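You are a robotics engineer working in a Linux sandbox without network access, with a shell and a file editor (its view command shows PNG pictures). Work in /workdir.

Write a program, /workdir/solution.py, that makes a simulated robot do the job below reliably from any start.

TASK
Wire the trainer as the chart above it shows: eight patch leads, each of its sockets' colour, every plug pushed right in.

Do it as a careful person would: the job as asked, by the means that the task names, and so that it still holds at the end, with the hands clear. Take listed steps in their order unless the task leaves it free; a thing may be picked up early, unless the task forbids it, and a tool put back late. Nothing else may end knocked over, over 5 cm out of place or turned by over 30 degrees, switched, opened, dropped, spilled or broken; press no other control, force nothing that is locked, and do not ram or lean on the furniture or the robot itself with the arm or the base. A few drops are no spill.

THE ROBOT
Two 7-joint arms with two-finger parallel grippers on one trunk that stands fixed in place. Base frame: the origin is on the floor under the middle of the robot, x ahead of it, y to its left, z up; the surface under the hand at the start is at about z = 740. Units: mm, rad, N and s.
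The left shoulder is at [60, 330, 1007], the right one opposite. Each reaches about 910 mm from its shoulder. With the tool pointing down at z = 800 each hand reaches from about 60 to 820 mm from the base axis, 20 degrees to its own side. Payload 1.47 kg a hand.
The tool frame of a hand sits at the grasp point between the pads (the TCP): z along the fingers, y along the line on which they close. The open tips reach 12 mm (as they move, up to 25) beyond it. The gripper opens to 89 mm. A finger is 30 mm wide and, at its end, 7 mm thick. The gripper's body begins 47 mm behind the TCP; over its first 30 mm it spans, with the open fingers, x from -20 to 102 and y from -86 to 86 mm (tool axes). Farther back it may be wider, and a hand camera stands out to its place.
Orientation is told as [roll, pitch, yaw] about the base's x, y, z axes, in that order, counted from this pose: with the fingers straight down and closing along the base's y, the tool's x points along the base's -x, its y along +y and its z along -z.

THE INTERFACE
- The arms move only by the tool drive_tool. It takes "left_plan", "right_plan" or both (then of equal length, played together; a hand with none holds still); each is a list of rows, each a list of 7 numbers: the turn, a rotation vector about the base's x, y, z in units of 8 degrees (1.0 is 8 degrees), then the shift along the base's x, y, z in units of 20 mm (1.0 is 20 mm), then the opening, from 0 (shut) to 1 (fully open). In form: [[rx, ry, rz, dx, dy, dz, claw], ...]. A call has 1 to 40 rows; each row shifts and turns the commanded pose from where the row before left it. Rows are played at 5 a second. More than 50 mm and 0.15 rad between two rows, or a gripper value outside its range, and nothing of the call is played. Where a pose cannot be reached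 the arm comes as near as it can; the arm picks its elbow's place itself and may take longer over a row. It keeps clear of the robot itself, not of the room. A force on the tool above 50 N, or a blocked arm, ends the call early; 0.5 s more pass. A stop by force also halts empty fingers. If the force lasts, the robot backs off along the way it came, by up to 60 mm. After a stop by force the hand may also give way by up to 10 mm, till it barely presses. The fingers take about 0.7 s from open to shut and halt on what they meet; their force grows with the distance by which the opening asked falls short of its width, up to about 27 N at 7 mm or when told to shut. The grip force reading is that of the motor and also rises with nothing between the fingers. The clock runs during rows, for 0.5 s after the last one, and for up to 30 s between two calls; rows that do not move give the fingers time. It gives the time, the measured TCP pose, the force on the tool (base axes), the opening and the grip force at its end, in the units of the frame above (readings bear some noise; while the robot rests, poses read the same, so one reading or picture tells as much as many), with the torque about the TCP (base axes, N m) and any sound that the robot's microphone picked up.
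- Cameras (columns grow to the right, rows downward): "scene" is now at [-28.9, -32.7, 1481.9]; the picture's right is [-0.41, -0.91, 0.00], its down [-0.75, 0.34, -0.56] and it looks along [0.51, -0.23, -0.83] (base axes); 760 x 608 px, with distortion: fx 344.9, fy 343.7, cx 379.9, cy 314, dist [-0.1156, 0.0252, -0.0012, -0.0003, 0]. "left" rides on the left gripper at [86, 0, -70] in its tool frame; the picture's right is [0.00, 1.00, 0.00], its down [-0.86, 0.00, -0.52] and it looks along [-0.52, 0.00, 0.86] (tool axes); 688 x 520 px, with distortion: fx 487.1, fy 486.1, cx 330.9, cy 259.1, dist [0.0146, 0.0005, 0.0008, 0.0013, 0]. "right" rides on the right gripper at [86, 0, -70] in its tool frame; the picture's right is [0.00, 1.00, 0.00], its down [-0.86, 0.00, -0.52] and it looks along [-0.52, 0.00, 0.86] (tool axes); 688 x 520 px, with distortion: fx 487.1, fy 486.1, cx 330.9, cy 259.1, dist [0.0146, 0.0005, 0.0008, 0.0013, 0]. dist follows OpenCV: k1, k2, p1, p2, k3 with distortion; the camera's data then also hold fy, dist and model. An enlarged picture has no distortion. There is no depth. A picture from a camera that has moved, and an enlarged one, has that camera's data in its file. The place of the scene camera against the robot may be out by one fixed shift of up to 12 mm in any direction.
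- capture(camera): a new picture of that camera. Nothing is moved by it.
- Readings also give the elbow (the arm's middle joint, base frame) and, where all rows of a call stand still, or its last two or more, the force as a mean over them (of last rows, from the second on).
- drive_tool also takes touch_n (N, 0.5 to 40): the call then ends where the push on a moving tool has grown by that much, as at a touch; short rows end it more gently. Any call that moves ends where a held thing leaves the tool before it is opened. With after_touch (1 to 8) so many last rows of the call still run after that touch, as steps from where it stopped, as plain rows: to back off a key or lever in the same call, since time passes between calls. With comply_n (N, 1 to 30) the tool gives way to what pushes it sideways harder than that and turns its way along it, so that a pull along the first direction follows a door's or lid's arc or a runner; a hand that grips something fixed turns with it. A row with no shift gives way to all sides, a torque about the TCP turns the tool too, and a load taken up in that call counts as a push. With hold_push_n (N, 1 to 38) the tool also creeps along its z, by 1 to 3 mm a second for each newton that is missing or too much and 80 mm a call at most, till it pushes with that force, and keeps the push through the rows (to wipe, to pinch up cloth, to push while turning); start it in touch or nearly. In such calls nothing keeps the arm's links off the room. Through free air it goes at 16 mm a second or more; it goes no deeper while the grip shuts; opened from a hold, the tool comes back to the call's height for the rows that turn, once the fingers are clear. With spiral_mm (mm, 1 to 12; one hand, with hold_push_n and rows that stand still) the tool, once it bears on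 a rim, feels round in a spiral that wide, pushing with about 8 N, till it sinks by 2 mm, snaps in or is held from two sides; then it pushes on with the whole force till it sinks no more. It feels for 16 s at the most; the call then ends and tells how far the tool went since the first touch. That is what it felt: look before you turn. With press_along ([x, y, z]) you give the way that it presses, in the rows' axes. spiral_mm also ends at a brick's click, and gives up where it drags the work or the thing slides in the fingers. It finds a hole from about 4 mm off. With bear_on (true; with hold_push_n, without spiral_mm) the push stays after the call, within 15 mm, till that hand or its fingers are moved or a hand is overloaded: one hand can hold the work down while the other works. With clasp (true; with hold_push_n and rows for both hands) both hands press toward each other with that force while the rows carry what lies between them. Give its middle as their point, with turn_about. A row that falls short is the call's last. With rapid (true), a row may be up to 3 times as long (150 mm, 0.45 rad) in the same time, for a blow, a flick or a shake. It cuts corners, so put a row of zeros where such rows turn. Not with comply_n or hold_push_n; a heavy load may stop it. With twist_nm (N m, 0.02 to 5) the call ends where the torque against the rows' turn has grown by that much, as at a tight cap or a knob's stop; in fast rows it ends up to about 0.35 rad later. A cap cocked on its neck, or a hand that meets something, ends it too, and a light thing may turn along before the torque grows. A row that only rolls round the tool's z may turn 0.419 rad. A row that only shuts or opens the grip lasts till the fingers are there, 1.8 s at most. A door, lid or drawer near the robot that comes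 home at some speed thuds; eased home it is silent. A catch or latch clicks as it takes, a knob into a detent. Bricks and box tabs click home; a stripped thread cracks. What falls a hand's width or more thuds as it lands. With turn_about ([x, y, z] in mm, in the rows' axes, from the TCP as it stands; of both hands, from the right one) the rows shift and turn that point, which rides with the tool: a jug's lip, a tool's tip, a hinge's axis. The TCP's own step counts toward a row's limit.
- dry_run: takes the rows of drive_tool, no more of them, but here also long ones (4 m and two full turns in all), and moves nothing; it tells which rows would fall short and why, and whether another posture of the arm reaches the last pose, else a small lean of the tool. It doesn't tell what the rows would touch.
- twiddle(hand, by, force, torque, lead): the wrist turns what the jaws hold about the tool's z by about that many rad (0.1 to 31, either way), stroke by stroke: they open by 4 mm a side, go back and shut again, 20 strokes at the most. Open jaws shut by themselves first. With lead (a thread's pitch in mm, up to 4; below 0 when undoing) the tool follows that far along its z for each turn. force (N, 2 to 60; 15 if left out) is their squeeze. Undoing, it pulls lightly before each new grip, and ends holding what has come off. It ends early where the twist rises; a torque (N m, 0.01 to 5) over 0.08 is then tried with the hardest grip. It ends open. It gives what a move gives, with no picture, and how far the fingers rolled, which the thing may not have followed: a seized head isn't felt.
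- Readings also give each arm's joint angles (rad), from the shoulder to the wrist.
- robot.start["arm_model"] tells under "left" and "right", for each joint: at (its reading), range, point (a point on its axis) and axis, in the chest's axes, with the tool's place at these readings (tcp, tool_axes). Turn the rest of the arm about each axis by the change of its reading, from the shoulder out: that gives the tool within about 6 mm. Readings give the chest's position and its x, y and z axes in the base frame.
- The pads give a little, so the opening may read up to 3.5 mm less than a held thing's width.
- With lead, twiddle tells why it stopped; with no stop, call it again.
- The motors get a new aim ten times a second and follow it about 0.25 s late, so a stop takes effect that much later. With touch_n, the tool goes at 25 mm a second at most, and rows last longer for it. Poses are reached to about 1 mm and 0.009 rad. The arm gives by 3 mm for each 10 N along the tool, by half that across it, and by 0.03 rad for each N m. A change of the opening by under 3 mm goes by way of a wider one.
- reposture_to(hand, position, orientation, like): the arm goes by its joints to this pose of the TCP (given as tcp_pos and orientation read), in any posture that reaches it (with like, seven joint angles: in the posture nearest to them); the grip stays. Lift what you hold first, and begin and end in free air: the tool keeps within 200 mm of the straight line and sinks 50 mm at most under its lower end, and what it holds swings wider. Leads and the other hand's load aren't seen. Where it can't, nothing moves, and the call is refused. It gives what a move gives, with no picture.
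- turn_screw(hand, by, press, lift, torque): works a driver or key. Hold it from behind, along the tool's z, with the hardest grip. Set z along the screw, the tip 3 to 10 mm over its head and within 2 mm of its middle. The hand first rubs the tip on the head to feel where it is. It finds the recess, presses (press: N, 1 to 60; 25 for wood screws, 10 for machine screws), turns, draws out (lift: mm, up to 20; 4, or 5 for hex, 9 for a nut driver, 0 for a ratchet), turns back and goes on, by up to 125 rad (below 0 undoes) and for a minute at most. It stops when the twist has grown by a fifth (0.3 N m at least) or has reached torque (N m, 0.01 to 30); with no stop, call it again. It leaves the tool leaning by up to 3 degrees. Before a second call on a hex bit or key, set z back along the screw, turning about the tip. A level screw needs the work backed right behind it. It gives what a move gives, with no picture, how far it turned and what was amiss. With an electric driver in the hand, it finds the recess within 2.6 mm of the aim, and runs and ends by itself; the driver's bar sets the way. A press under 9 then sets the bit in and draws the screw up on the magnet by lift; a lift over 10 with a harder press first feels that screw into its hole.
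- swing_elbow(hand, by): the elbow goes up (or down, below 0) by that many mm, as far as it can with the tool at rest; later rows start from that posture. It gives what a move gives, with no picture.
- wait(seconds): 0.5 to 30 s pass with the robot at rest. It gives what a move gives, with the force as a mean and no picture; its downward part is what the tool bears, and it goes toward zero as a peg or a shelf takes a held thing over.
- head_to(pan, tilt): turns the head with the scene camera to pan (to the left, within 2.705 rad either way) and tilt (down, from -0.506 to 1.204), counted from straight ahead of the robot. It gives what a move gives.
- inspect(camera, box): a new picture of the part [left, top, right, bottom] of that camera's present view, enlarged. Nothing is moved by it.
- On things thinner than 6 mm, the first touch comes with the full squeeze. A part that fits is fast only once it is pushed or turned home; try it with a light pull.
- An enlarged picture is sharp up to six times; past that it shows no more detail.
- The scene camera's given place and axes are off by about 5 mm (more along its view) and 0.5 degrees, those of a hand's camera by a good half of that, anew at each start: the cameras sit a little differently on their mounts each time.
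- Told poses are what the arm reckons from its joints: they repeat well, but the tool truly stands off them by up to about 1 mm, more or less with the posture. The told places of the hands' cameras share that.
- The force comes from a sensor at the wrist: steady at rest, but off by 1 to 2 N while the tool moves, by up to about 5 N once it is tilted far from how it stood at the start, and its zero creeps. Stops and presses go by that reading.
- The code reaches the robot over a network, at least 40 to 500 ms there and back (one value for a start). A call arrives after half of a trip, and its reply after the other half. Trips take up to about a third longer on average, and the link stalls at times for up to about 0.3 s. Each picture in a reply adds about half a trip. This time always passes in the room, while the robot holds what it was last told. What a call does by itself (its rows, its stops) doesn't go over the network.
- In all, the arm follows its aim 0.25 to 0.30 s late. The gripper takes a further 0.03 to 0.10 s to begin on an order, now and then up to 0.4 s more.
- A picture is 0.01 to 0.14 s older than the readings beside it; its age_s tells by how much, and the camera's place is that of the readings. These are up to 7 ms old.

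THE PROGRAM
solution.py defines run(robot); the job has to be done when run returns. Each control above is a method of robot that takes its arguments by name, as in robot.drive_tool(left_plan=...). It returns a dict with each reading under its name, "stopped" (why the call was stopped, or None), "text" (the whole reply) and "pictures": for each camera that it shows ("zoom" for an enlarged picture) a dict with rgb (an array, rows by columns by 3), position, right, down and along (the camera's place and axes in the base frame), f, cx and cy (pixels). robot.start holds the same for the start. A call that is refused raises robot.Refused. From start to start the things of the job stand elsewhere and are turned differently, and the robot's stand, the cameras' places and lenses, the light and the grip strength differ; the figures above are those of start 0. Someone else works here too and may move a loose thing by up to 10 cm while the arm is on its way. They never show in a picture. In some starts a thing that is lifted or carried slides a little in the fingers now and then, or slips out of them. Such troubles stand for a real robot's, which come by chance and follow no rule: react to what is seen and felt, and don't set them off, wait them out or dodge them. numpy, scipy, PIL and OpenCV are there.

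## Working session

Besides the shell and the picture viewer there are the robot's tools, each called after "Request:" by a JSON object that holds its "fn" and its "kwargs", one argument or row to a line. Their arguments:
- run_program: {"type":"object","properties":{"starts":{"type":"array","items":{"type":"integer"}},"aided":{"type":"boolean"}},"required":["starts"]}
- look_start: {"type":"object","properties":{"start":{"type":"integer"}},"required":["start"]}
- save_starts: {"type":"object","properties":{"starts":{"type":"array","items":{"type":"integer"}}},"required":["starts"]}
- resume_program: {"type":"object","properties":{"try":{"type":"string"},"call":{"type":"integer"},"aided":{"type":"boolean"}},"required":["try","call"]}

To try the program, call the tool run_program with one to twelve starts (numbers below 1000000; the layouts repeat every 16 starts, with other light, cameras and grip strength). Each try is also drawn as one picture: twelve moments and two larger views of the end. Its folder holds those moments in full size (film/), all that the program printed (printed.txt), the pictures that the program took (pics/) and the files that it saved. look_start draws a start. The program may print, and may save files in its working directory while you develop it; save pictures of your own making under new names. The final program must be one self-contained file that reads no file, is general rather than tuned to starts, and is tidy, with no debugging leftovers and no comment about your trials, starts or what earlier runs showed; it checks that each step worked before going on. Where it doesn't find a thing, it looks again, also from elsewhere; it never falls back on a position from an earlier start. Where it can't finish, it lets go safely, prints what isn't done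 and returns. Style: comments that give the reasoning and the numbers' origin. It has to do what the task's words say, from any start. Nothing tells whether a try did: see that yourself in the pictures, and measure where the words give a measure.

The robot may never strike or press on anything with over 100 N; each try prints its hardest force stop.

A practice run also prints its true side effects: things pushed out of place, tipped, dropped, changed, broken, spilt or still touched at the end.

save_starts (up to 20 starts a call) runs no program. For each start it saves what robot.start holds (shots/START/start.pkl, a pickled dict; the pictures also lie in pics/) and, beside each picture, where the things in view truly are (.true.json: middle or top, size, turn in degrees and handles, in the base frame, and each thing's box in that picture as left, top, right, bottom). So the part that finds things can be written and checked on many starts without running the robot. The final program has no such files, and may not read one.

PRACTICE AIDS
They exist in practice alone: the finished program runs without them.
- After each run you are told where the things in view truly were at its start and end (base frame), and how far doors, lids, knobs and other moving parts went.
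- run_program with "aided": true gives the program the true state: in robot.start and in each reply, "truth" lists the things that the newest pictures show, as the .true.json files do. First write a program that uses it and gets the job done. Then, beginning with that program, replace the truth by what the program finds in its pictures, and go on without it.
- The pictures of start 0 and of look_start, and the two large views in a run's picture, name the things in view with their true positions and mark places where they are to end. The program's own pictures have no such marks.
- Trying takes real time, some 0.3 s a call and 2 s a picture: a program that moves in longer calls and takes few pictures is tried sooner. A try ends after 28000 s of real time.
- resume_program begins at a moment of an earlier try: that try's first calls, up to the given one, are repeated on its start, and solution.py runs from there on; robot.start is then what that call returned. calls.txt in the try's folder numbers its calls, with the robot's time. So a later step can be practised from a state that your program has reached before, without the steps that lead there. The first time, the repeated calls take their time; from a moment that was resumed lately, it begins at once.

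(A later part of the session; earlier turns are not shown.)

Request:
{"fn": "run_program", "kwargs": {
  "starts": [4,5,6,9],
  "aided": true
}}

```text
start 4: the program ran to its end; ended at 184 s after 110 calls; force stops 0; side effects: none; picture: runs/010_start4/film.png
truly, at the start (base frame, mm): red patch lead middle [469.0, 352.0, 745.0]; red plug middle [443.0, 263.0, 746.0], turned -18.0 degrees; red plug middle [468.0, 250.0, 746.0], turned -21.0 degrees; blue patch lead middle [628.0, 492.0, 743.0]; blue plug middle [583.0, 401.0, 746.0], turned -16.0 degrees; blue plug middle [619.0, 391.0, 746.0], turned -16.0 degrees; yellow patch lead middle [343.0, 355.0, 743.0]; yellow plug middle [344.0, 254.0, 746.0], turned 11.0 degrees; yellow plug middle [381.0, 261.0, 746.0], turned 11.0 degrees; yellow patch lead middle [533.0, -272.0, 743.0]; yellow plug middle [504.0, -175.0, 746.0], turned 6.0 degrees; yellow plug middle [542.0, -171.0, 746.0], turned 6.0 degrees; yellow patch lead middle [414.0, 440.0, 743.0]; yellow plug middle [418.0, 339.0, 746.0], turned 13.0 degrees; yellow plug middle [455.0, 348.0, 746.0], turned 13.0 degrees; green patch lead middle [442.0, -129.0, 748.0]
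truly, at the end (base frame, mm): red patch lead middle [469.0, 352.0, 745.0]; red plug middle [443.0, 263.0, 746.0], turned -18.0 degrees; red plug middle [468.0, 250.0, 746.0], turned -21.0 degrees; blue patch lead middle [628.0, 492.0, 743.0]; blue plug middle [583.0, 401.0, 746.0], turned -16.0 degrees; blue plug middle [619.0, 391.0, 746.0], turned -16.0 degrees; yellow patch lead middle [343.0, 355.0, 743.0]; yellow plug middle [344.0, 254.0, 746.0], turned 11.0 degrees; yellow plug middle [381.0, 261.0, 746.0], turned 11.0 degrees; yellow patch lead middle [493.0, 119.0, 855.0]; yellow plug middle [515.0, 47.0, 811.0], turned 115.0 degrees; yellow plug middle [578.0, 131.0, 868.0], turned 84.0 degrees; yellow patch lead middle [414.0, 440.0, 743.0]; yellow plug middle [418.0, 339.0, 746.0], turned 13.0 degrees; yellow plug middle [455.0, 348.0, 746.0], turned 13.0 degrees; green patch lead middle [486.0, 3.0, 843.0]

start 5: the program ran to its end; ended at 166 s after 104 calls; force stops 0; side effects: none; picture: runs/010_start5/film.png
truly, at the start (base frame, mm): red patch lead middle [282.0, 276.0, 743.0]; red plug middle [332.0, 188.0, 746.0], turned 40.0 degrees; red plug middle [361.0, 212.0, 746.0], turned 40.0 degrees; blue patch lead middle [661.0, 397.0, 743.0]; blue plug middle [634.0, 299.0, 746.0], turned -5.0 degrees; blue plug middle [672.0, 296.0, 746.0], turned -5.0 degrees; yellow patch lead middle [291.0, 438.0, 743.0]; yellow plug middle [282.0, 337.0, 746.0], turned 6.0 degrees; yellow plug middle [320.0, 340.0, 746.0], turned 6.0 degrees; yellow patch lead middle [471.0, -316.0, 743.0]; yellow plug middle [457.0, -216.0, 746.0], turned -3.0 degrees; yellow plug middle [495.0, -218.0, 746.0], turned -3.0 degrees; yellow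 patch lead middle [459.0, 392.0, 743.0]; yellow plug middle [417.0, 300.0, 746.0], turned -14.0 degrees; yellow plug middle [453.0, 291.0, 746.0], turned -14.0 degrees; green patch lead middle [402.0, -225.0, 743.0]
truly, at the end (base frame, mm): red patch lead middle [282.0, 276.0, 743.0]; red plug middle [332.0, 188.0, 746.0], turned 40.0 degrees; red plug middle [361.0, 212.0, 746.0], turned 40.0 degrees; blue patch lead middle [661.0, 397.0, 743.0]; blue plug middle [634.0, 299.0, 746.0], turned -5.0 degrees; blue plug middle [672.0, 296.0, 746.0], turned -5.0 degrees; yellow patch lead middle [291.0, 438.0, 743.0]; yellow plug middle [282.0, 337.0, 746.0], turned 6.0 degrees; yellow plug middle [320.0, 340.0, 746.0], turned 6.0 degrees; yellow patch lead middle [354.0, -3.0, 797.0]; yellow plug middle [468.0, -3.0, 808.0], turned 114.0 degrees; yellow plug middle [318.0, 105.0, 746.0], turned -173.0 degrees; yellow patch lead middle [459.0, 392.0, 743.0]; yellow plug middle [417.0, 300.0, 746.0], turned -14.0 degrees; yellow plug middle [453.0, 291.0, 746.0], turned -14.0 degrees; green patch lead middle [439.0, -56.0, 845.0]

start 6: the program ran to its end; ended at 151 s after 91 calls; force stops 0; side effects: patch out two lead a is still touched; picture: runs/010_start6/film.png
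truly, at the start (base frame, mm): red patch lead middle [412.0, 214.0, 743.0]; red plug middle [348.0, 136.0, 746.0], turned -28.0 degrees; red plug middle [382.0, 118.0, 746.0], turned -28.0 degrees; blue patch lead middle [567.0, 324.0, 743.0]; blue plug middle [541.0, 226.0, 746.0], turned -4.0 degrees; blue plug middle [579.0, 223.0, 746.0], turned -4.0 degrees; yellow patch lead middle [309.0, 367.0, 743.0]; yellow plug middle [319.0, 266.0, 746.0], turned 17.0 degrees; yellow plug middle [356.0, 277.0, 746.0], turned 16.0 degrees; yellow patch lead middle [401.0, -272.0, 745.0]; yellow plug middle [351.0, -187.0, 746.0], turned 24.0 degrees; yellow plug middle [386.0, -172.0, 746.0], turned 23.0 degrees; yellow patch lead middle [390.0, 304.0, 743.0]; yellow plug middle [362.0, 205.0, 746.0], turned 1.0 degrees; yellow plug middle [401.0, 206.0, 746.0], turned 1.0 degrees; green patch lead middle [412.0, -374.0, 744.0]
truly, at the end (base frame, mm): red patch lead middle [412.0, 214.0, 743.0]; red plug middle [348.0, 136.0, 746.0], turned -28.0 degrees; red plug middle [382.0, 118.0, 746.0], turned -28.0 degrees; blue patch lead middle [567.0, 324.0, 743.0]; blue plug middle [541.0, 226.0, 746.0], turned -4.0 degrees; blue plug middle [579.0, 223.0, 746.0], turned -4.0 degrees; yellow patch lead middle [309.0, 367.0, 743.0]; yellow plug middle [319.0, 266.0, 746.0], turned 17.0 degrees; yellow plug middle [356.0, 277.0, 746.0], turned 16.0 degrees; yellow patch lead middle [399.0, -272.0, 745.0]; yellow plug middle [351.0, -187.0, 746.0], turned 24.0 degrees; yellow plug middle [386.0, -172.0, 746.0], turned 23.0 degrees; yellow patch lead middle [390.0, 304.0, 743.0]; yellow plug middle [362.0, 205.0, 746.0], turned 1.0 degrees; yellow plug middle [401.0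, 206.0, 746.0], turned 1.0 degrees; green patch lead middle [404.0, -374.0, 743.0]

start 9: the program ran to its end; ended at 179 s after 89 calls; force stops 0; side effects: none; picture: runs/010_start9/film.png
truly, at the start (base frame, mm): red patch lead middle [522.0, 179.0, 743.0]; red plug middle [482.0, 86.0, 746.0], turned -13.0 degrees; red plug middle [519.0, 78.0, 746.0], turned -13.0 degrees; blue patch lead middle [657.0, 310.0, 743.0]; blue plug middle [640.0, 210.0, 746.0], turned 1.0 degrees; blue plug middle [678.0, 211.0, 746.0], turned 1.0 degrees; yellow patch lead middle [499.0, 305.0, 743.0]; yellow plug middle [482.0, 204.0, 746.0], turned 1.0 degrees; yellow plug middle [520.0, 205.0, 746.0], turned 1.0 degrees; yellow patch lead middle [590.0, -414.0, 743.0]; yellow plug middle [556.0, -318.0, 746.0], turned 8.0 degrees; yellow plug middle [594.0, -313.0, 746.0], turned 8.0 degrees; yellow patch lead middle [580.0, 278.0, 743.0]; yellow plug middle [564.0, 178.0, 746.0], turned 1.0 degrees; yellow plug middle [602.0, 179.0, 746.0], turned 1.0 degrees; green patch lead middle [457.0, -317.0, 743.0]
truly, at the end (base frame, mm): red patch lead middle [522.0, 179.0, 743.0]; red plug middle [482.0, 86.0, 746.0], turned -13.0 degrees; red plug middle [519.0, 78.0, 746.0], turned -13.0 degrees; blue patch lead middle [657.0, 310.0, 743.0]; blue plug middle [640.0, 210.0, 746.0], turned 1.0 degrees; blue plug middle [678.0, 211.0, 746.0], turned 1.0 degrees; yellow patch lead middle [499.0, 305.0, 743.0]; yellow plug middle [482.0, 204.0, 746.0], turned 1.0 degrees; yellow plug middle [520.0, 205.0, 746.0], turned 1.0 degrees; yellow patch lead middle [547.0, -30.0, 854.0]; yellow plug middle [568.0, -103.0, 808.0], turned 115.0 degrees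; yellow plug middle [628.0, -19.0, 868.0], turned 117.0 degrees; yellow patch lead middle [580.0, 278.0, 743.0]; yellow plug middle [564.0, 178.0, 746.0], turned 1.0 degrees; yellow plug middle [602.0, 179.0, 746.0], turned 1.0 degrees; green patch lead middle [472.0, -17.0, 774.0]
```

```bash
cd /workdir; cat runs/010_start4/log.txt | cut -c1-220
```

```text
[3 0s 4r]     reposture_to right 2.8s 2.0r [ 408.6 -440.2 1089.7] F [0.2 0.  0.2] w 88.8 q [ 1.43 -1.17 -0.86  1.97 -0.86  1.97 -2.58] 
[4 3s 5r]     reposture_to left 1.1s 0.7r [ 374.2  148.6 1082.6] F [ 0.   0.2 -0.1] w 88.8 q [ 1.44 -0.52 -0.69  2.06 -0.32  1.53 -2.31] 
[5 4s 7r] bench [555.64 110.32 739.99] -0.08469833339284594 ['red', 'blue', 'yellow', 'yellow', 'yellow', 'green', 'green', None, 'blue', 'red', 'yellow', 'yellow', 'green', 'yellow', 'green', 'green']
[6 4s 10r]     reposture_to left 4.7s 3.7r [ 440.4  421.1 1005.9] F [-0.3  0.3  0. ] w 88.8 q [ 0.83  0.22 -1.28  1.82  0.31  1.72 -0.29] 
[7 9s 12r]     reposture_to left 3.1s 2.5r [ 406.2  670.2 1090.2] F [-0.1  0.  -0.1] w 88.8 q [ 0.35  1.01 -1.98  1.58  0.97  1.91  1.68] 
[10 13s 16r] === lead 7 12
[10 13s 16r] way in 12 right 0.0 -80
[11 13s 17r]     reposture_to right 3.3s 2.1r [ 464.3 -176.1 1074.3] F [ 0.1 -0.3 -0.2] w 88.8 q [ 2.25 -0.69 -1.42  1.58 -0.48  1.85 -2.31] 
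[12 16s 19r] survey (-40, -290) [('yellow', array([ -15., -269.]), np.float64(0.9), 0), ('yellow', array([ -52., -273.]), np.float64(0.94), 0), ('green', array([-194., -166.]), np.float64(0.95), 0), ('green', array([  70
[13 16s 21r]     drive_tool right 3.2s 2.1r [ 464.3 -176.2 1074.3] F [ 0.1 -0.2 -0.2] w 25.6 q [ 2.25 -0.69 -1.42  1.58 -0.48  1.85 -2.31] 
[14 20s 24r]     reposture_to right 4.6s 3.4r [ 414.6 -116.4  854.4] F [-0.6 -0.2  0.5] w 25.6 q [ 1.08 -0.01 -0.75  2.46  0.77  0.79  1.1 ] 
[15 24s 25r] close look [-1.54 -0.3   0.  ] 0.7125 crowding 0.0
[16 24s 27r]     drive_tool right 2.0s 1.4r [404.1 -77.5 785.3] F [0.1 0.1 0.4] w 25.6 q [ 1.09  0.25 -0.63  2.43  1.13  0.73  0.87] 
[17 26s 29r]     drive_tool right 2.4s 2.1r [403.5 -77.2 768.6] F [-0.3  0.  -0.1] w 25.6 q [ 1.07  0.3  -0.6   2.42  1.2   0.73  0.81] stopped in row 8 (right hand): the force on the tool changed by as much as was asked
[17 28s 29r] touch True [-0.34  0.47 -0.54]
[18 28s 29r]     drive_tool right 1.1s 0.9r [403.5 -77.2 768.7] F [0.  0.1 0.1] w 12.0 q [ 1.07  0.3  -0.6   2.42  1.2   0.73  0.81] 
[19 30s 33r]     drive_tool right 2.6s 4.0r [ 403.3  -78.1 1100.7] F [ 0.  -0.1 -0.1] w 12.0 q [ 1.01 -0.35 -0.54  2.06  0.35  1.26  1.74] 
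[19 32s 34r] lay 1.4259279328833339 [-180.87   47.47    6.5 ] [-0.26  0.97  0.  ]
[20 32s 38r]     reposture_to right 3.0s 4.6r [ 349.7  119.7 1121.3] F [-0.2 -0.2  0. ] w 12.0 q [ 0.44 -0.27  0.47  2.08  0.36  0.72  0.25] 
[21 35s 42r]     reposture_to right 2.5s 3.6r [ 468.4  140.6 1187.8] F [-0.6 -0.4  0. ] w 12.0 q [-0.26 -0.08  1.24  2.15  0.66 -0.33 -1.22] 
[22 38s 46r]     reposture_to right 2.2s 4.0r [ 418.2  180.6 1052. ] F [-0.3 -0.1 -0.2] w 12.0 q [-0.46  0.53  1.55  2.24  0.43 -0.19 -1.88] 
[23 40s 50r]     drive_tool right 3.6s 4.7r [472.4  22.6 849.4] F [-0.4 -0.3  0. ] w 12.0 q [-0.75  1.13  1.27  2.51  0.02 -0.36 -2.26] 
[24 44s 52r] held [  0.31   0.56 -16.08   0.65] 0.2375
[24 44s 52r] rings {2: array([0.9, 2.5, 0.9]), 3: array([0.9, 2.1, 0.9]), 4: array([0.9, 1.5, 0.9]), 5: array([0.9, 1.2, 0.9]), 9: array([0.3, 2.4, 0.3]), 10: array([0.3, 2. , 0.3]), 11: array([0.3, 1.8, 0.3]), 12: array
[25 44s 54r]     drive_tool right 2.0s 2.5r [491.7  69.  842. ] F [-0.7 -0.2 -0.1] w 12.0 q [-0.56  1.15  1.22  2.36  0.04 -0.36 -2.23] 
[26 46s 57r]     drive_tool right 2.3s 3.0r [496.8  68.5 836.2] F [-0.7 -0.5  0.2] w 12.0 q [-0.55  1.17  1.21  2.33  0.03 -0.36 -2.23] stopped in row 8 (right hand): the force on the tool changed by as much as was asked
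[26 48s 57r] probe 0 0 True depth 1.6 [-0.7 -0.5  0.2]
[27 48s 58r]     drive_tool right 0.8s 1.0r [493.   68.4 841. ] F [-0.5 -0.3  0.1] w 12.0 q [-0.56  1.16  1.22  2.35  0.03 -0.36 -2.23] 
[28 49s 60r]     drive_tool right 0.9s 2.1r [492.3  67.1 841.7] F [-0.5 -0.6 -0.1] w 12.0 q [-0.56  1.15  1.22  2.36  0.03 -0.36 -2.22] 
[29 50s 63r]     drive_tool right 2.1s 2.6r [498.6  67.3 832.6] F [-2.6  1.1  1.8] w 12.0 q [-0.56  1.2   1.2   2.33 -0.01 -0.36 -2.24] 
[29 52s 63r] probe 2.2 0 False depth 5.2 [-2.6  1.1  1.8]
[30 52s 67r]     drive_tool right 3.3s 4.2r [507.2  67.1 824.7] F [-12.4  -4.8  11.9] w 12.0 q [-0.56  1.22  1.18  2.29 -0.03 -0.31 -2.25] 
[30 55s 67r] push False depth 16.7 [-12.4  -4.8  11.9]
[31 55s 69r]     drive_tool right 1.5s 2.0r [507.3  67.  824.7] F [-0.3  0.1  0.5] w 17.2 q [-0.56  1.22  1.18  2.29 -0.03 -0.31 -2.25] 
[32 56s 70r]     drive_tool right 1.4s 0.9r [501.3  17.7 844.1] F [-0.2 -0.3  0.3] w 17.2 q [-0.74  1.15  1.23  2.42 -0.06 -0.27 -2.22] 
[32 58s 70r] SETBACK the right hand fell short of its pose
[33 58s 71r]     drive_tool right 2.3s 1.3r [487.1 -33.7 931.9] F [-0.2 -0.1  0.2] w 17.2 q [-1.1   0.99  1.51  2.56 -0.06 -0.07 -2.07] 
[33 60s 72r] way in 7 right 0.1 -33
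[34 60s 74r]     reposture_to right 3.3s 2.5r [410.8 138.9 979. ] F [ 0.   0.  -0.4] w 17.2 q [ 0.2   1.22  1.65  1.02 -0.93  1.91 -1.77] 
[35 63s 75r] survey [-140.38   24.65] [('red', array([-117.,  145.]), np.float64(0.85), 0), ('red', array([-92., 132.]), np.float64(0.86), 2), ('yellow', array([-136.,  220.]), np.float64(0.86), 0), ('yellow', array([-17
[35 63s 75r] free plug [-118.41  126.51    6.5 ] [0.69 0.73 0.  ] planned [-180.87   47.47    6.5 ] [-0.26  0.97  0.  ]
[36 63s 76r]     drive_tool right 1.7s 1.4r [410.9 138.8 979.3] F [-0.1 -0.3 -0.2] w 26.0 q [ 0.2   1.22  1.65  1.02 -0.93  1.91 -1.77] 
[37 65s 78r]     reposture_to right 1.9s 1.2r [388.2 184.7 854.3] F [-0.2 -0.2  0.4] w 26.0 q [-0.15  1.21  1.48  2.   -1.76  1.09 -1.98] 
[38 67s 79r] close look [1.61 1.81 0.  ] 0.7375 crowding 0.0
[39 67s 80r]     drive_tool right 1.9s 1.2r [417.9 216.2 784.6] F [-0.3  0.   0.1] w 26.0 q [-0.01  1.33  1.33  1.81 -1.89  1.02 -2.  ] 
[40 69s 81r]     drive_tool right 2.0s 1.1r [416.3 216.3 769.9] F [ 0.3 -0.1  0.6] w 26.0 q [ 0.    1.34  1.31  1.81 -1.91  1.   -1.98] stopped in row 7 (right hand): the force on the tool changed by as much as was asked
[40 71s 81r] touch True [-1.08  0.38  0.76]
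[41 71s 82r]     drive_tool right 1.1s 1.0r [416.2 216.3 770. ] F [-0.4  0.3  0.3] w 13.2 q [ 0.    1.34  1.31  1.81 -1.91  1.   -1.98] 
[42 72s 89r]     drive_tool right 4.7s 6.3r [572.9 -71.3 948.8] F [-0.1  0.4 -0.3] w 12.8 q [-0.7   1.39  1.75  1.63 -0.96  1.42 -1.82] 
[43 77s 90r] held [ 0.4  -0.34 -5.8   0.31] 0.3125
[43 77s 91r] rings {4: array([0.2, 2.2, 0.2]), 5: array([0.2, 1.8, 0.2]), 6: array([0.2, 1.4, 0.2]), 7: array([0.3, 1.2, 0.3]), 13: array([-0. ,  1.6, -0. ]), 14: array([0. , 1.4, 0. ]), 15: array([0.1, 1.2, 0.1])}
[44 77s 93r]     drive_tool right 1.8s 2.7r [561.1 -48.  910.5] F [-0.9  0.1 -0.3] w 12.8 q [-0.69  1.44  1.7   1.7  -1.03  1.34 -1.77] 
[45 78s 96r]     drive_tool right 2.1s 2.9r [569.9 -47.7 902.6] F [-1.9 -1.   0.2] w 12.8 q [-0.67  1.45  1.68  1.66 -1.02  1.35 -1.8 ] 
[45 81s 96r] probe 0 0 False depth 6.3 [-1.9 -1.   0.2]
[46 81s 100r]     drive_tool right 3.1s 4.1r [579.1 -47.7 894.6] F [-12.6  -5.2   8.2] w 13.2 q [-0.64  1.45  1.67  1.61 -1.02  1.35 -1.83] 
[46 84s 100r] push False depth 18.2 [-12.6  -5.2   8.2]
[47 84s 102r]     drive_tool right 1.7s 2.1r [579.2 -47.9 894.7] F [-0.3  0.1 -0.2] w 16.8 q [-0.64  1.45  1.67  1.61 -1.02  1.35 -1.83] 
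[48 85s 103r]     drive_tool right 1.4s 0.9r [592.8 -73.6 938. ] F [-0.2  0.   0. ] w 16.8 q [-0.67  1.39  1.72  1.55 -0.96  1.42 -1.87] 
[49 87s 104r] standing out 7 [-6.38  0.04 -0.03] 0.6875
[50 87s 105r]     drive_tool right 1.8s 1.0r [ 584.9  -92.2 1032. ] F [-0.3  0.   0. ] w 25.6 q [-0.64  1.28  1.83  1.41 -0.85  1.6  -1.87] 
[52 89s 108r] shot
[52 89s 108r] === lead 3 13
[52 89s 108r] way in 13 right 0.0 -80
[53 89s 109r]     reposture_to right 1.8s 1.0r [ 463.8 -175.3 1075.2] F [-0.5  0.3  0.3] w 25.6 q [-0.77  1.04  1.94  1.54 -0.76  2.05 -2.06] 
[54 90s 110r] survey (-40, -290) [('yellow', array([ -52., -273.]), np.float64(0.94), 0), ('yellow', array([ -15., -268.]), np.float64(0.91), 0), ('green', array([ -91., -236.]), np.float64(0.95), 0), ('green', array([-1
[55 90s 114r]     reposture_to right 6.3s 4.1r [ 510.9 -233.4  854.4] F [-0.6  0.1 -0.1] w 25.6 q [-1.34  1.11  1.5   2.2  -0.73  0.97  2.01] 
[56 97s 116r] close look [-0.42 -1.14  0.  ] 0.8375 crowding 0.0
[57 97s 117r]     drive_tool right 2.1s 2.2r [ 506.  -194.9  785.1] F [-0.7  0.2  0. ] w 25.6 q [-1.19  1.15  1.31  2.22 -0.86  0.79  2.09] 
[58 99s 119r]     drive_tool right 2.0s 1.8r [ 506.4 -195.6  770.1] F [-0.3 -0.1  0.6] w 25.6 q [-1.17  1.16  1.27  2.22 -0.88  0.76  2.08] stopped in row 7 (right hand): the force on the tool changed by as much as was a
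[58 101s 119r] touch True [ 0.37 -0.78  0.96]
[59 101s 120r]     drive_tool right 1.1s 1.1r [ 506.4 -195.6  770.2] F [0.1 0.1 0.3] w 12.0 q [-1.17  1.16  1.27  2.22 -0.88  0.76  2.08] 
[60 102s 125r]     drive_tool right 2.7s 4.6r [ 506.  -194.6 1101.8] F [-0.2 -0.2 -0.3] w 12.0 q [-1.29  0.93  1.94  1.82 -0.42  1.41  2.16] 
[60 105s 125r] lay 1.1326751708984375 [-190.  -247.1    6.5] [-0. -1.  0.]
[61 105s 130r]     reposture_to right 2.9s 4.7r [ 672.8 -254.8 1183. ] F [-0.4 -0.6  0.1] w 12.0 q [-1.49  0.73  1.76  2.   -1.42  0.25  1.28] 
[61 108s 131r] refused it found no way there; nothing moved
[61 108s 131r] refused it found no way there; nothing moved
[62 108s 137r]     reposture_to right 3.7s 7.3r [ 693.  -359.8 1217.1] F [-0.8 -0.6  0.5] w 12.0 q [-1.48  0.99  1.89  2.09  0.54 -0.28  1.51] 
[63 111s 144r]     reposture_to right 3.3s 7.0r [ 420.  -204.5 1052.6] F [-0.5 -0.1 -0.4] w 12.0 q [-1.46  1.27  2.04  2.15  2.67 -0.81  1.58] 
[64 114s 153r]     drive_tool right 3.8s 9.4r [472.9 -18.4 849.1] F [-0.6  0.1  0.2] w 12.0 q [-0.83  1.12  1.39  2.16  2.41 -0.11  1.68] 
[65 118s 155r] held [  0.6   -1.67 -17.46   0.4 ] 0.4
[65 118s 155r] rings {3: array([0.7, 2.4, 0.7]), 4: array([0.7, 1.9, 0.7]), 5: array([0.7, 1.6, 0.7]), 6: array([0.7, 1.2, 0.7]), 10: array([0.1, 2.5, 0.1]), 11: array([0.1, 2.2, 0.1]), 13: array([0.1, 1.4, 0.1])}
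[66 118s 159r]     drive_tool right 2.0s 4.3r [490.5  26.6 840.9] F [-0.8  0.1 -0.1] w 12.0 q [-0.64  1.09  1.31  2.03  2.43 -0.07  1.72] 
[67 120s 164r]     drive_tool right 2.3s 5.0r [498.4  25.6 832.3] F [-4.1 -2.2  1.1] w 12.0 q [-0.63  1.14  1.3   2.    2.39 -0.08  1.71] 
[67 123s 164r] probe 0 0 False depth 5.4 [-4.1 -2.2  1.1]
[68 123s 171r]     drive_tool right 3.4s 7.0r [503.2  28.8 827.6] F [-1.7 -1.9  0.5] w 12.0 q [-0.63  1.23  1.33  1.96  2.34 -0.14  1.69] stopped in row 13 (right hand): the force on the tool changed by as much as was as
[68 126s 171r] push True depth 11.5 [-1.7 -1.9  0.5]
[69 126s 173r]     drive_tool right 1.6s 2.5r [503.   29.8 827.5] F [-0.6 -0.2  0.2] w 17.2 q [-0.63  1.23  1.32  1.96  2.34 -0.13  1.7 ] 
[70 128s 177r]     drive_tool right 1.5s 3.3r [491.1 -18.5 851.5] F [-0.6  0.   0.3] w 17.2 q [-0.82  1.24  1.43  2.06  2.34 -0.22  1.66] 
[71 129s 179r] standing out 13 [-7.5   0.06 -0.16] 0.725
[72 129s 181r]     drive_tool right 1.7s 2.3r [469.6 -51.6 926. ] F [-0.6 -0.2  0.1] w 26.0 q [-1.    1.18  1.63  2.15  2.44 -0.34  1.69] 
[72 131s 181r] way in 3 right 0.12981891415215277 -33
[73 131s 184r]     reposture_to right 3.1s 2.7r [ 465.6   60.3 1198.5] F [-0.4 -0.3  0.3] w 26.0 q [-0.81  1.17  1.73  1.97  0.85  0.75 -0.07] 
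[74 134s 186r]     reposture_to right 2.8s 2.4r [404.8 -70.7 979.5] F [-0.3  0.1 -0.3] w 26.0 q [-0.61  1.16  1.81  1.78 -0.75  1.81 -1.83] 
[75 137s 188r] survey [-146.47 -185.73] [('yellow', array([-155., -237.]), np.float64(0.8), 11), ('green', array([-142., -232.]), np.float64(0.82), 2)]
[75 137s 188r] free plug [-154.73 -237.46    6.5 ] [-0.18 -0.98  0.  ] planned [-190.  -247.1    6.5] [-0. -1.  0.]
[76 137s 191r]     reposture_to right 3.6s 3.2r [413.6 -56.2 854.8] F [-0.1 -0.2 -0.3] w 26.0 q [-0.21  1.03  1.41  1.76 -1.03  1.86  0.06] 
[77 140s 192r] close look [-0.59 -3.22  0.  ] 0.7 crowding 13.604037782549858
[78 140s 194r]     drive_tool right 1.9s 1.8r [404.8 -99.3 784.9] F [-0.3 -0.2 -0.3] w 26.0 q [-0.33  1.09  1.35  1.96 -1.13  1.73  0.1 ] 
[79 142s 195r]     drive_tool right 2.1s 1.5r [405.4 -98.9 769.5] F [-0.3  0.   0.2] w 26.0 q [-0.32  1.11  1.31  1.97 -1.16  1.7   0.1 ] stopped in row 7 (right hand): the force on the tool changed by as much as was ask
[79 144s 195r] touch True [0.04 0.2  0.36]
[80 144s 198r]     drive_tool right 1.0s 2.6r [406.  -98.6 770.6] F [0.3 0.2 2.9] w 12.4 q [-0.32  1.1   1.32  1.96 -1.16  1.7   0.1 ] 
[81 145s 205r]     drive_tool right 4.3s 7.6r [571.8  95.8 948.3] F [-0.6  0.3 -0.2] w 12.4 q [-0.21  1.47  1.81  1.28 -1.17  1.46 -1.66] 
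[82 150s 207r] held [0.36 1.52 4.12 0.21] 0.6375
[82 150s 207r] rings {0: array([-0.3,  2.7, -0.3]), 1: array([-0.2,  2.1, -0.2]), 2: array([-0.2,  1.6, -0.2]), 4: array([-0.1,  0.8, -0.1]), 5: array([-0.1,  0.6, -0.1]), 6: array([-0. ,  0.6, -0. ]), 9: array([-0.8,  2
[83 150s 209r]     drive_tool right 1.8s 2.4r [560.4 120.  910.9] F [-0.1  0.  -0.2] w 12.4 q [-0.19  1.51  1.75  1.33 -1.21  1.37 -1.63] 
[84 151s 212r]     drive_tool right 2.2s 3.0r [566.  120.8 905.8] F [-1.3  0.   0.2] w 12.4 q [-0.17  1.51  1.74  1.29 -1.2   1.37 -1.66] stopped in row 8 (right hand): the force on the tool changed by as much as was ask
[84 154s 212r] probe 0 0 True depth 1.2 [-1.3  0.   0.2]
[85 154s 214r]     drive_tool right 0.9s 1.7r [562.8 120.4 908.7] F [ 0.  -0.1 -0.4] w 12.4 q [-0.18  1.51  1.74  1.31 -1.2   1.37 -1.65] 
[86 154s 215r]     drive_tool right 0.9s 1.2r [561.6 119.  912.6] F [-0.4 -0.2 -0.3] w 12.4 q [-0.18  1.51  1.74  1.32 -1.19  1.37 -1.64] 
[87 155s 218r]     drive_tool right 2.2s 3.1r [571.2 119.3 903.9] F [-1.2 -0.4  2.7] w 12.4 q [-0.17  1.52  1.73  1.28 -1.19  1.36 -1.68] 
[87 158s 218r] probe 2.2 0 False depth 6.1 [-1.2 -0.4  2.7]
[88 158s 223r]     drive_tool right 3.1s 4.5r [579.  120.2 895.9] F [-11.9  -6.1  10.7] w 12.4 q [-0.14  1.52  1.72  1.22 -1.18  1.37 -1.71] 
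[88 161s 223r] push False depth 17.1 [-11.9  -6.1  10.7]
[89 161s 225r]     drive_tool right 1.9s 2.4r [579.  119.8 895.7] F [-0.2  0.  -0.2] w 17.2 q [-0.14  1.52  1.72  1.22 -1.18  1.37 -1.71] 
[90 163s 227r]     drive_tool right 1.5s 1.8r [594.2  92.9 936.2] F [-0.4  0.   0.1] w 17.2 q [-0.17  1.45  1.74  1.19 -1.13  1.43 -1.74] 
[90 164s 227r] SETBACK the right hand fell short of its pose
[91 164s 229r]     drive_tool right 2.2s 1.9r [ 603.5   64.3 1048.2] F [-0.3  0.  -0.1] w 17.2 q [-0.1   1.26  1.8   0.92 -1.02  1.64 -1.8 ] 
[91 166s 229r] way in 3 right 0.11062773799094713 -33
[92 166s 230r]     reposture_to right 1.8s 1.7r [427.7 -64.8 979.5] F [-0.3  0.4  0.3] w 17.2 q [-0.52  1.28  1.87  1.67 -0.87  1.93 -1.79] 
[93 168s 232r] survey [-122.95 -179.3 ] [('green', array([ -94., -236.]), np.float64(0.86), 0), ('green', array([-141., -235.]), np.float64(0.84), 0)]
[94 168s 234r]     reposture_to right 2.2s 2.3r [ 301.6  -64.9 1041.5] F [0.  0.1 0. ] w 17.2 q [-0.73  1.12  2.2   2.13 -0.82  1.8  -1.5 ] 
[95 170s 235r] survey [-122.95 -179.3 ] [('green', array([-141., -235.]), np.float64(0.91), 0), ('green', array([ -93., -236.]), np.float64(0.95), 0)]
[95 170s 235r] SETBACK the lead's free plug isn't in sight
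[95 170s 235r] way in 3 right 0.11941218848780716 -33
[96 170s 237r]     reposture_to right 2.1s 1.8r [429.  -64.8 978.3] F [-0.1 -0.1 -0.5] w 17.2 q [-0.55  1.16  1.78  1.67 -0.78  1.85 -1.86] 
[97 172s 239r] survey [-122.95 -179.3 ] [('green', array([ -94., -236.]), np.float64(0.86), 0), ('green', array([-141., -235.]), np.float64(0.81), 0)]
[98 172s 241r]     reposture_to right 2.2s 2.2r [ 301.2  -65.2 1041.5] F [ 0.  -0.1 -0.2] w 17.2 q [-0.83  1.02  2.2   2.15 -0.75  1.71 -1.58] 
[99 175s 242r] survey [-122.95 -179.3 ] [('green', array([ -94., -236.]), np.float64(0.95), 0), ('green', array([-142., -235.]), np.float64(0.91), 0)]
[99 175s 242r] SETBACK the lead's free plug isn't in sight
[99 175s 242r] way in 3 right 0.10453217124505579 -33
[100 175s 244r]     reposture_to right 2.1s 2.1r [428.7 -64.6 978.9] F [-0.5  0.2  0.2] w 17.2 q [-0.57  1.04  1.7   1.69 -0.68  1.76 -1.93] 
[101 177s 245r] survey [-122.95 -179.3 ] [('green', array([ -95., -236.]), np.float64(0.86), 0), ('green', array([-142., -235.]), np.float64(0.84), 0)]
[102 177s 247r]     reposture_to right 2.1s 2.2r [ 301.3  -65.4 1041.3] F [-0.6 -0.1  0.1] w 17.2 q [-0.68  1.2   2.22  2.13 -0.87  1.85 -1.45] 
[103 179s 249r] survey [-122.95 -179.3 ] [('green', array([-141., -235.]), np.float64(0.92), 0), ('green', array([ -93., -236.]), np.float64(0.95), 0)]
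[103 179s 249r] SETBACK the lead's free plug isn't in sight
[103 179s 249r] way in 3 right 0.1102926722019928 -33
[104 179s 250r]     reposture_to right 2.3s 2.2r [428.8 -65.  978.7] F [-0.3  0.1 -0.3] w 17.2 q [-0.52  1.24  1.84  1.67 -0.84  1.9  -1.81] 
[105 181s 252r] survey [-122.95 -179.3 ] [('green', array([ -94., -237.]), np.float64(0.88), 0), ('green', array([-142., -235.]), np.float64(0.81), 0)]
[106 181s 253r]     reposture_to right 1.9s 1.6r [ 301.1  -64.7 1041.5] F [-0.5 -0.5 -0.2] w 17.2 q [-0.76  1.09  2.2   2.14 -0.8   1.77 -1.52] 
[107 183s 255r] survey [-122.95 -179.3 ] [('green', array([ -94., -236.]), np.float64(0.95), 0), ('green', array([-142., -235.]), np.float64(0.94), 0)]
[107 183s 255r] SETBACK the lead's free plug isn't in sight
[108 183s 257r] shot
```

View /workdir/runs/010_start4/film.png

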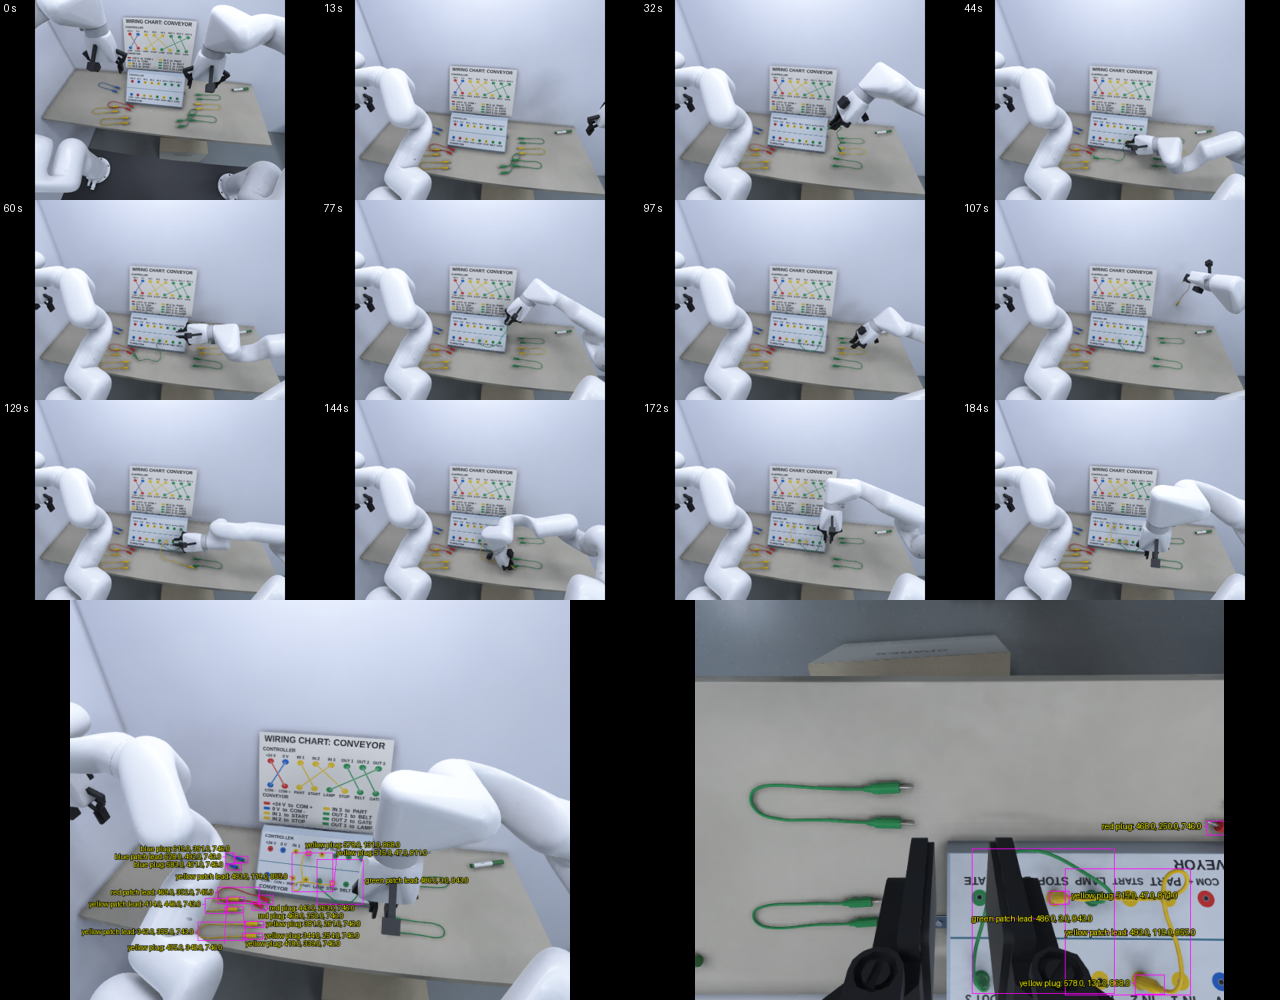

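```bash
cd /workdir && for s in 5 6 9; do echo "#### $s"; grep -v -e reposture_to -e "drive_tool" runs/010_start$s/log.txt | cut -c1-200 | sed 's/np.float64//g; s/array//g' | head -48; done
```

```text
#### 5
[5 5s 8r] bench [503.7   58.73 739.24] -0.05683594057967437 ['red', 'blue', 'yellow', 'yellow', 'yellow', 'green', 'green', None, 'blue', 'red', 'yellow', 'yellow', 'green', 'yellow', 'green', 'green'
[10 15s 17r] === lead 7 12
[10 15s 17r] way in 12 right 0.1794222517065608 -80
[12 17s 20r] survey (-40, -290) [('yellow', ([  -9., -266.]), (0.92), 0), ('yellow', ([ -47., -264.]), (0.94), 0), ('green', ([-162., -223.]), (0.95), 0), 
[15 24s 26r] close look [1.45 1.71 0.  ] 0.7125 crowding 0.0
[17 28s 29r] touch True [-0.27 -0.91  1.01]
[19 31s 35r] lay 2.2913096847507135 [-170.    18.9    6.5] [0. 1. 0.]
[20 34s 38r] refused it found no way there; nothing moved
[24 41s 51r] held [  0.67  -1.49 -18.81   0.53] 0.35
[24 41s 51r] rings {2: ([1.1, 1.2, 1.1]), 3: ([1.1, 1.3, 1.1]), 4: ([1.1, 1.2, 1.1]), 5: ([1. , 1.4, 1. ]), 9: ([1.2, 1.5, 1.2]), 10: ([1.2, 1.5, 1.2]), 11: ([1.2, 1
[26 46s 57r] probe 0 0 True depth 3.0 [ 1. -1.  0.]
[29 49s 62r] probe 2.2 0 False depth 5.8 [-1.5  1.2 -0.1]
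[30 52s 67r] push False depth 17.7 [-9.4 -2.3 10.4]
[32 55s 69r] SETBACK the right hand fell short of its pose
[33 58s 71r] way in 7 right 0.1 -33
[36 64s 77r] survey [-133.13    5.6 ] [('red', ([-137.,  145.]), (0.84), 0), ('red', ([-166.,  121.]), (0.81), 0), ('yellow', ([-55., 217.]), (0.7), 0), ('
[36 64s 77r] free plug [-186.43   95.44    6.5 ] [-0.01  1.    0.  ] planned [-170.    18.9    6.5] [0. 1. 0.]
[40 70s 82r] close look [1.43 0.66 0.  ] 0.825 crowding 0.0
[42 74s 85r] touch True [0.19 0.18 1.71]
[45 80s 95r] held [0.47 0.03 2.95 0.39] 0.475
[45 80s 95r] rings {4: ([1.5, 1.8, 1.5]), 5: ([1.5, 1.7, 1.5]), 6: ([1.5, 1.7, 1.5]), 7: ([1.5, 1.7, 1.5]), 13: ([1.1, 1.9, 1.1]), 14: ([1.2, 1.9, 1.2]), 15: ([1.2, 
[47 84s 101r] probe 0 0 True depth 1.4 [ 0.4 -1.1  0.6]
[50 87s 107r] probe 2.2 0 False depth 5.8 [-1.2  0.7  2.1]
[51 90s 110r] push False depth 17.6 [-13.5  -4.8  12.3]
[53 93s 114r] SETBACK the right hand fell short of its pose
[54 96s 115r] way in 7 right 0.1 -33
[57 99s 121r] survey [-144.09   56.63] [('red', ([-138.,  144.]), (0.86), 0), ('red', ([-167.,  121.]), (0.85), 0), ('yellow', ([-92., 230.]), (0.81), 0), 
[60 103s 126r] survey [-144.09   56.63] [('red', ([-166.,  120.]), (0.95), 0), ('yellow', ([-220.,  266.]), (0.91), 0), ('yellow', ([-183.,  267.]), (0.81)
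[60 103s 126r] SETBACK the lead's free plug isn't in sight
[60 103s 127r] way in 7 right 0.1 -33
[63 106s 130r] survey [-144.09   56.63] [('red', ([-166.,  120.]), (0.88), 0), ('red', ([-138.,  144.]), (0.86), 0), ('yellow', ([-54., 221.]), (0.82), 0),
[66 110s 135r] survey [-144.09   56.63] [('red', ([-166.,  120.]), (0.96), 0), ('yellow', ([-220.,  265.]), (0.85), 0), ('yellow', ([-183.,  268.]), (0.8),
[66 110s 135r] SETBACK the lead's free plug isn't in sight
[66 110s 135r] way in 7 right 0.1 -33
[69 113s 139r] survey [-144.09   56.63] [('red', ([-138.,  144.]), (0.88), 0), ('red', ([-167.,  120.]), (0.88), 0), ('yellow', ([-92., 230.]), (0.84), 0),
[72 116s 144r] survey [-144.09   56.63] [('red', ([-167.,  119.]), (0.98), 0), ('yellow', ([-185.,  268.]), (0.9), 0), ('yellow', ([-222.,  264.]), (0.89),
[72 116s 144r] SETBACK the lead's free plug isn't in sight
[74 116s 147r] shot
[74 116s 147r] === lead 3 13
[74 116s 147r] way in 13 right 0.03477219987588246 -80
[76 119s 150r] survey (-40, -290) [('yellow', ([  -9., -267.]), (0.95), 0), ('yellow', ([ -47., -265.]), (0.94), 0), ('green', ([-162., -224.]), (0.98), 0)
[79 125s 156r] close look [ 1.98 -0.3   0.  ] 0.85 crowding 0.0
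[81 129s 159r] touch True [-0.34 -0.29  0.91]
[83 133s 164r] lay 1.0344850014942812 [-180.87   35.47    6.5 ] [-0.26  0.97  0.  ]
[84 135s 169r] refused it found no way there; nothing moved
[88 143s 184r] held [ 0.63 -1.44 -9.91  0.41] 0.475
[88 143s 184r] rings {3: ([1.3, 0.9, 1.3]), 4: ([1.3, 0.8, 1.3]), 5: ([1.3, 1. , 1.3]), 6: ([1.3, 1.1, 1.3]), 10: ([1.4, 1.4, 1.4]), 11: ([1.5, 1.3, 1.5]), 13: ([1.5
[90 147s 195r] probe 0 0 False depth 5.1 [-1.3 -1.8  1.3]
#### 6
[5 9s 12r] bench [503.96 -41.89 738.7 ] -0.07914227849617977 [None, 'blue', 'yellow', 'yellow', 'yellow', 'green', 'green', 'green', 'blue', 'red', 'yellow', 'yellow', 'green', 'yellow', 'green', 'gre
[10 19s 22r] === lead 7 12
[10 19s 22r] way in 12 right 0.3718392562291258 -80
[12 22s 25r] survey (-40, -290) [('yellow', ([-123., -122.]), (0.96), 0), ('yellow', ([-158., -136.]), (0.96), 0), ('green', ([-206., -202.]), (0.92), 0), 
[16 30s 32r] close look [1.65 2.32 0.  ] 0.725 crowding 0.0
[18 34s 35r] touch True [0.65 0.06 1.25]
[20 38s 41r] lay 1.025007373483486 [-170.    78.9    6.5] [0. 1. 0.]
[23 46s 55r] held [  0.37   0.62 -11.63  -0.26] 0.175
[23 46s 55r] rings {2: ([0.7, 3.2, 0.7]), 3: ([0.7, 3. , 0.7]), 4: ([0.7, 2.7, 0.7]), 5: ([0.7, 2.7, 0.7]), 9: ([0.4, 3.7, 0.4]), 10: ([0.5, 3.4, 0.5]), 11: ([0.6, 3
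[25 50s 61r] probe 0 0 False depth 6.1 [-1.3 -0.7  0. ]
[26 53s 65r] push True depth 13.8 [-2.4 -1.3  0.8]
[29 56s 69r] standing out 12 [-7.58  0.04 -0.17] 0.75
[30 58s 70r] way in 7 right 0.1 -33
[33 64s 77r] survey [-133.13   45.6 ] [('red', ([-162.,  166.]), (0.84), 0), ('red', ([-129.,  148.]), (0.84), 0), ('yellow', ([-105.,  235.]), (0.84), 69)
[33 64s 77r] free plug [-178.01  133.06    6.5 ] [0.06 1.   0.  ] planned [-170.    78.9    6.5] [0. 1. 0.]
[35 68s 81r] close look [1.38 3.97 0.  ] 0.7125 crowding 0.0
[37 72s 83r] touch True [-0.24 -0.26  1.15]
[40 78s 93r] held [ 0.32  2.03 -5.39 -0.  ] 0.1625
[40 78s 93r] rings {4: ([0.3, 2.4, 0.3]), 5: ([0.4, 2.3, 0.4]), 6: ([0.5, 2.3, 0.5]), 13: ([-0. ,  2.4, -0. ]), 14: ([0.1, 2.3, 0.1]), 15: ([0.2, 2.2, 0.2])}
[42 82s 100r] probe 0 0 True depth 2.6 [-0.3 -0.2 -0.2]
[45 86s 107r] probe 2.2 0 False depth 6.3 [-2.   0.2  1.6]
[46 89s 112r] push False depth 18.0 [-15.2  -4.3  14. ]
[48 93s 114r] SETBACK the right hand fell short of its pose
[49 95s 117r] way in 7 right 0.1 -33
[51 98s 121r] survey [-138.47   81.71] [('red', ([-129.,  149.]), (0.84), 0), ('red', ([-162.,  167.]), (0.85), 0), ('yellow', ([-105.,  236.]), (0.79), 71
[53 100s 125r] survey [-138.47   81.71] [('red', ([-129.,  148.]), (0.91), 0), ('red', ([-162.,  166.]), (0.91), 0), ('yellow', ([-105.,  236.]), (0.85), 8
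[53 100s 125r] free plug [  -7.43 -250.56    6.5 ] [-0.46 -0.89  0.  ] planned [-178.01  133.06    6.5 ] [0.06 1.   0.  ]
[53 100s 125r] SETBACK no way from the free plug to its socket
[53 100s 125r] way in 7 right 0.1 -33
[55 104s 130r] survey [ -24.75 -174.04] [('yellow', ([-158., -137.]), (0.88), 0), ('yellow', ([-124., -121.]), (0.89), 0), ('green', ([-123., -225.]), (0.8
[55 104s 130r] free plug [   9.63 -217.59    6.5 ] [0.48 0.88 0.  ] planned [  -7.43 -250.56    6.5 ] [-0.46 -0.89  0.  ]
[59 114s 140r] close look [2.79 2.54 0.  ] 0.7375 crowding 0.0
[61 118s 142r] touch True [ 0.65 -1.27  1.65]
[64 123s 157r] held [  0.43   0.32 -11.76   0.07] 0.2125
[64 123s 157r] rings {4: ([1.3, 1.6, 1.3]), 5: ([1.3, 1.7, 1.3]), 6: ([1.3, 1.7, 1.3]), 13: ([1., 2., 1.]), 14: ([0.9, 2. , 0.9]), 15: ([0.9, 1.8, 0.9])}
[66 127s 166r] probe 0 0 True depth 0.4 [ 1.6 -1.6  1.8]
[69 130s 171r] probe 2.2 0 True depth -3.9 [ 1.5 -1.7  1.3]
[72 133s 177r] probe -2.2 0 True depth -7.5 [ 1.9 -2.2  2.3]
[75 136s 181r] probe 1 2 True depth -5.5 [ 1.6 -2.2  1.7]
[78 140s 187r] probe 1 -2 True depth -4.3 [ 1.6 -1.7  1.7]
[81 142s 193r] probe -1 2 True depth -6.3 [ 1.  -2.1  2.9]
[84 146s 199r] probe -1 -2 True depth -5.8 [ 1.8 -1.9  2.4]
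[87 149s 205r] probe 4.4 0 True depth -0.1 [ 1.8 -1.3  1. ]
[89 151s 208r] SETBACK the right hand fell short of its pose
[89 151s 208r] ERR holding
[91 151s 211r] shot
#### 9
[5 10s 11r] bench [605.02 -40.61 740.23] 0.10772150585162392 [None, 'blue', 'yellow', 'yellow', 'yellow', 'green', 'green', 'green', 'blue', 'red', 'yellow', 'yellow', 'green', 'yellow', 'green', 'gre
[10 22s 21r] === lead 7 12
[10 22s 21r] way in 12 right 0.0 -80
[12 25s 24r] survey (-40, -290) [('yellow', ([ -52., -268.]), (0.95), 0), ('yellow', ([ -15., -262.]), (0.95), 0), ('green', ([-214., -268.]), (0.92), 0), 
[15 31s 30r] close look [ 1.3 -0.5  0. ] 0.8 crowding 0.0
[17 36s 33r] touch True [-0.41  0.21  0.52]
[19 40s 38r] lay 0.825 [-180.87   77.47    6.5 ] [-0.26  0.97  0.  ]
[23 50s 54r] held [-0.03  0.72 -8.55  1.55] 0.075
[23 50s 54r] rings {2: ([1.7, 1.2, 1.7]), 3: ([1.6, 1. , 1.6]), 4: ([1.4, 0.7, 1.4]), 5: ([1.3, 0.6, 1.3]), 9: ([1.5, 1.3, 1.5]), 10: ([1.4, 1.1, 1.4]), 11: ([1.3, 1
[25 56s 60r] probe 0 0 False depth 4.7 [-4.2 -0.3  1.6]
[26 59s 65r] push True depth 16.7 [-2.7  0.1  1. ]
[29 62s 69r] standing out 12 [-6.19  0.04 -0.06] 0.7
[30 65s 70r] way in 7 right 0.10653158087061448 -33
[32 67s 74r] survey [-140.38   44.65] [('red', ([-126.,  117.]), (0.82), 0), ('yellow', ([-123.,  235.]), (0.88), 3), ('yellow', ([-85., 236.]), (0.89), 10
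[32 67s 74r] free plug [-168.48  162.4     6.5 ] [-0.06  1.    0.  ] planned [-180.87   77.47    6.5 ] [-0.26  0.97  0.  ]
[32 67s 74r] SETBACK no way from the free plug to its socket
[32 67s 74r] way in 7 right 0.1 -33
[34 70s 78r] survey [-132.12  101.27] [('red', ([-127.,  117.]), (0.82), 0), ('red', ([-91., 104.]), (0.79), 0), ('yellow', ([-124.,  234.]), (0.86), 4), (
[34 70s 78r] free plug [-169.66  162.      6.5 ] [-0.07  1.    0.  ] planned [-168.48  162.4     6.5 ] [-0.06  1.    0.  ]
[34 70s 78r] SETBACK no way from the free plug to its socket
[34 70s 78r] way in 7 right 0.1 -33
[36 74s 81r] survey [-132.91  101.  ] [('red', ([-126.,  117.]), (0.88), 0), ('red', ([-90., 103.]), (0.76), 0), ('yellow', ([-85., 236.]), (0.89), 94), ('
[36 74s 81r] free plug [-169.    162.44    6.5 ] [-0.07  1.    0.  ] planned [-169.66  162.      6.5 ] [-0.07  1.    0.  ]
[36 74s 81r] SETBACK no way from the free plug to its socket
[36 74s 81r] way in 7 right 0.1 -33
[37 74s 83r] survey [-132.46  101.29] [('red', ([-126.,  117.]), (0.86), 0), ('red', ([-90., 103.]), (0.76), 0), ('yellow', ([-85., 236.]), (0.9), 92), ('y
[37 74s 83r] free plug [-168.97  162.4     6.5 ] [-0.07  1.    0.  ] planned [-169.    162.44    6.5 ] [-0.07  1.    0.  ]
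[37 74s 83r] SETBACK no way from the free plug to its socket
[37 74s 83r] way in 7 right 0.1 -33
[39 78s 86r] survey [-132.44  101.27] [('red', ([-125.,  117.]), (0.86), 0), ('red', ([-89., 103.]), (0.76), 0), ('yellow', ([-122.,  235.]), (0.88), 2), (
[39 78s 86r] free plug [-168.32  162.84    6.5 ] [-0.07  1.    0.  ] planned [-168.97  162.4     6.5 ] [-0.07  1.    0.  ]
[39 78s 86r] SETBACK no way from the free plug to its socket
[41 78s 89r] shot
[41 78s 89r] === lead 3 13
[41 78s 89r] way in 13 right 0.0 -80
[44 85s 94r] survey (-40, -290) [('yellow', ([ -52., -267.]), (0.96), 0), ('yellow', ([ -14., -262.]), (0.98), 0), ('green', ([-176., -268.]), (0.94), 0), 
[46 91s 101r] close look [ 1.02 -1.14  0.  ] 0.775 crowding 0.0
[48 96s 103r] touch True [0.18 0.48 0.02]
[50 101s 109r] lay 1.3268624672612415 [-180.87 -185.67    6.5 ] [-0.26 -0.97  0.  ]
[54 111s 127r] held [0.29 0.69 5.46 0.03] 0.5875
[54 111s 127r] rings {3: ([1.9, 1.2, 1.9]), 4: ([1.8, 0.9, 1.8]), 5: ([1.7, 0.9, 1.7]), 6: ([1.6, 0.8, 1.6]), 10: ([1.8, 1. , 1.8]), 11: ([1.7, 1. , 1.7]), 13: ([1.6
[56 116s 134r] probe 0 0 False depth 5.6 [-3.8 -2.8  1.8]
[57 119s 141r] push False depth 16.3 [-17.4  -7.2  12.8]
[59 124s 145r] SETBACK the right hand fell short of its pose
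[60 126s 147r] way in 3 right 0.16998669522544968 -33
[62 129s 151r] survey [-140.38 -144.78] [('yellow', ([-121., -169.]), (0.91), 0), ('green', ([-215., -268.]), (0.82), 0), ('green', ([-177., -268.]), (0.81
[62 129s 151r] free plug [-120.99 -168.79    6.5 ] [-0. -1.  0.] planned [-180.87 -185.67    6.5 ] [-0.26 -0.97  0.  ]
[65 135s 157r] close look [2.68 2.89 0.  ] 0.85 crowding 0.0
```

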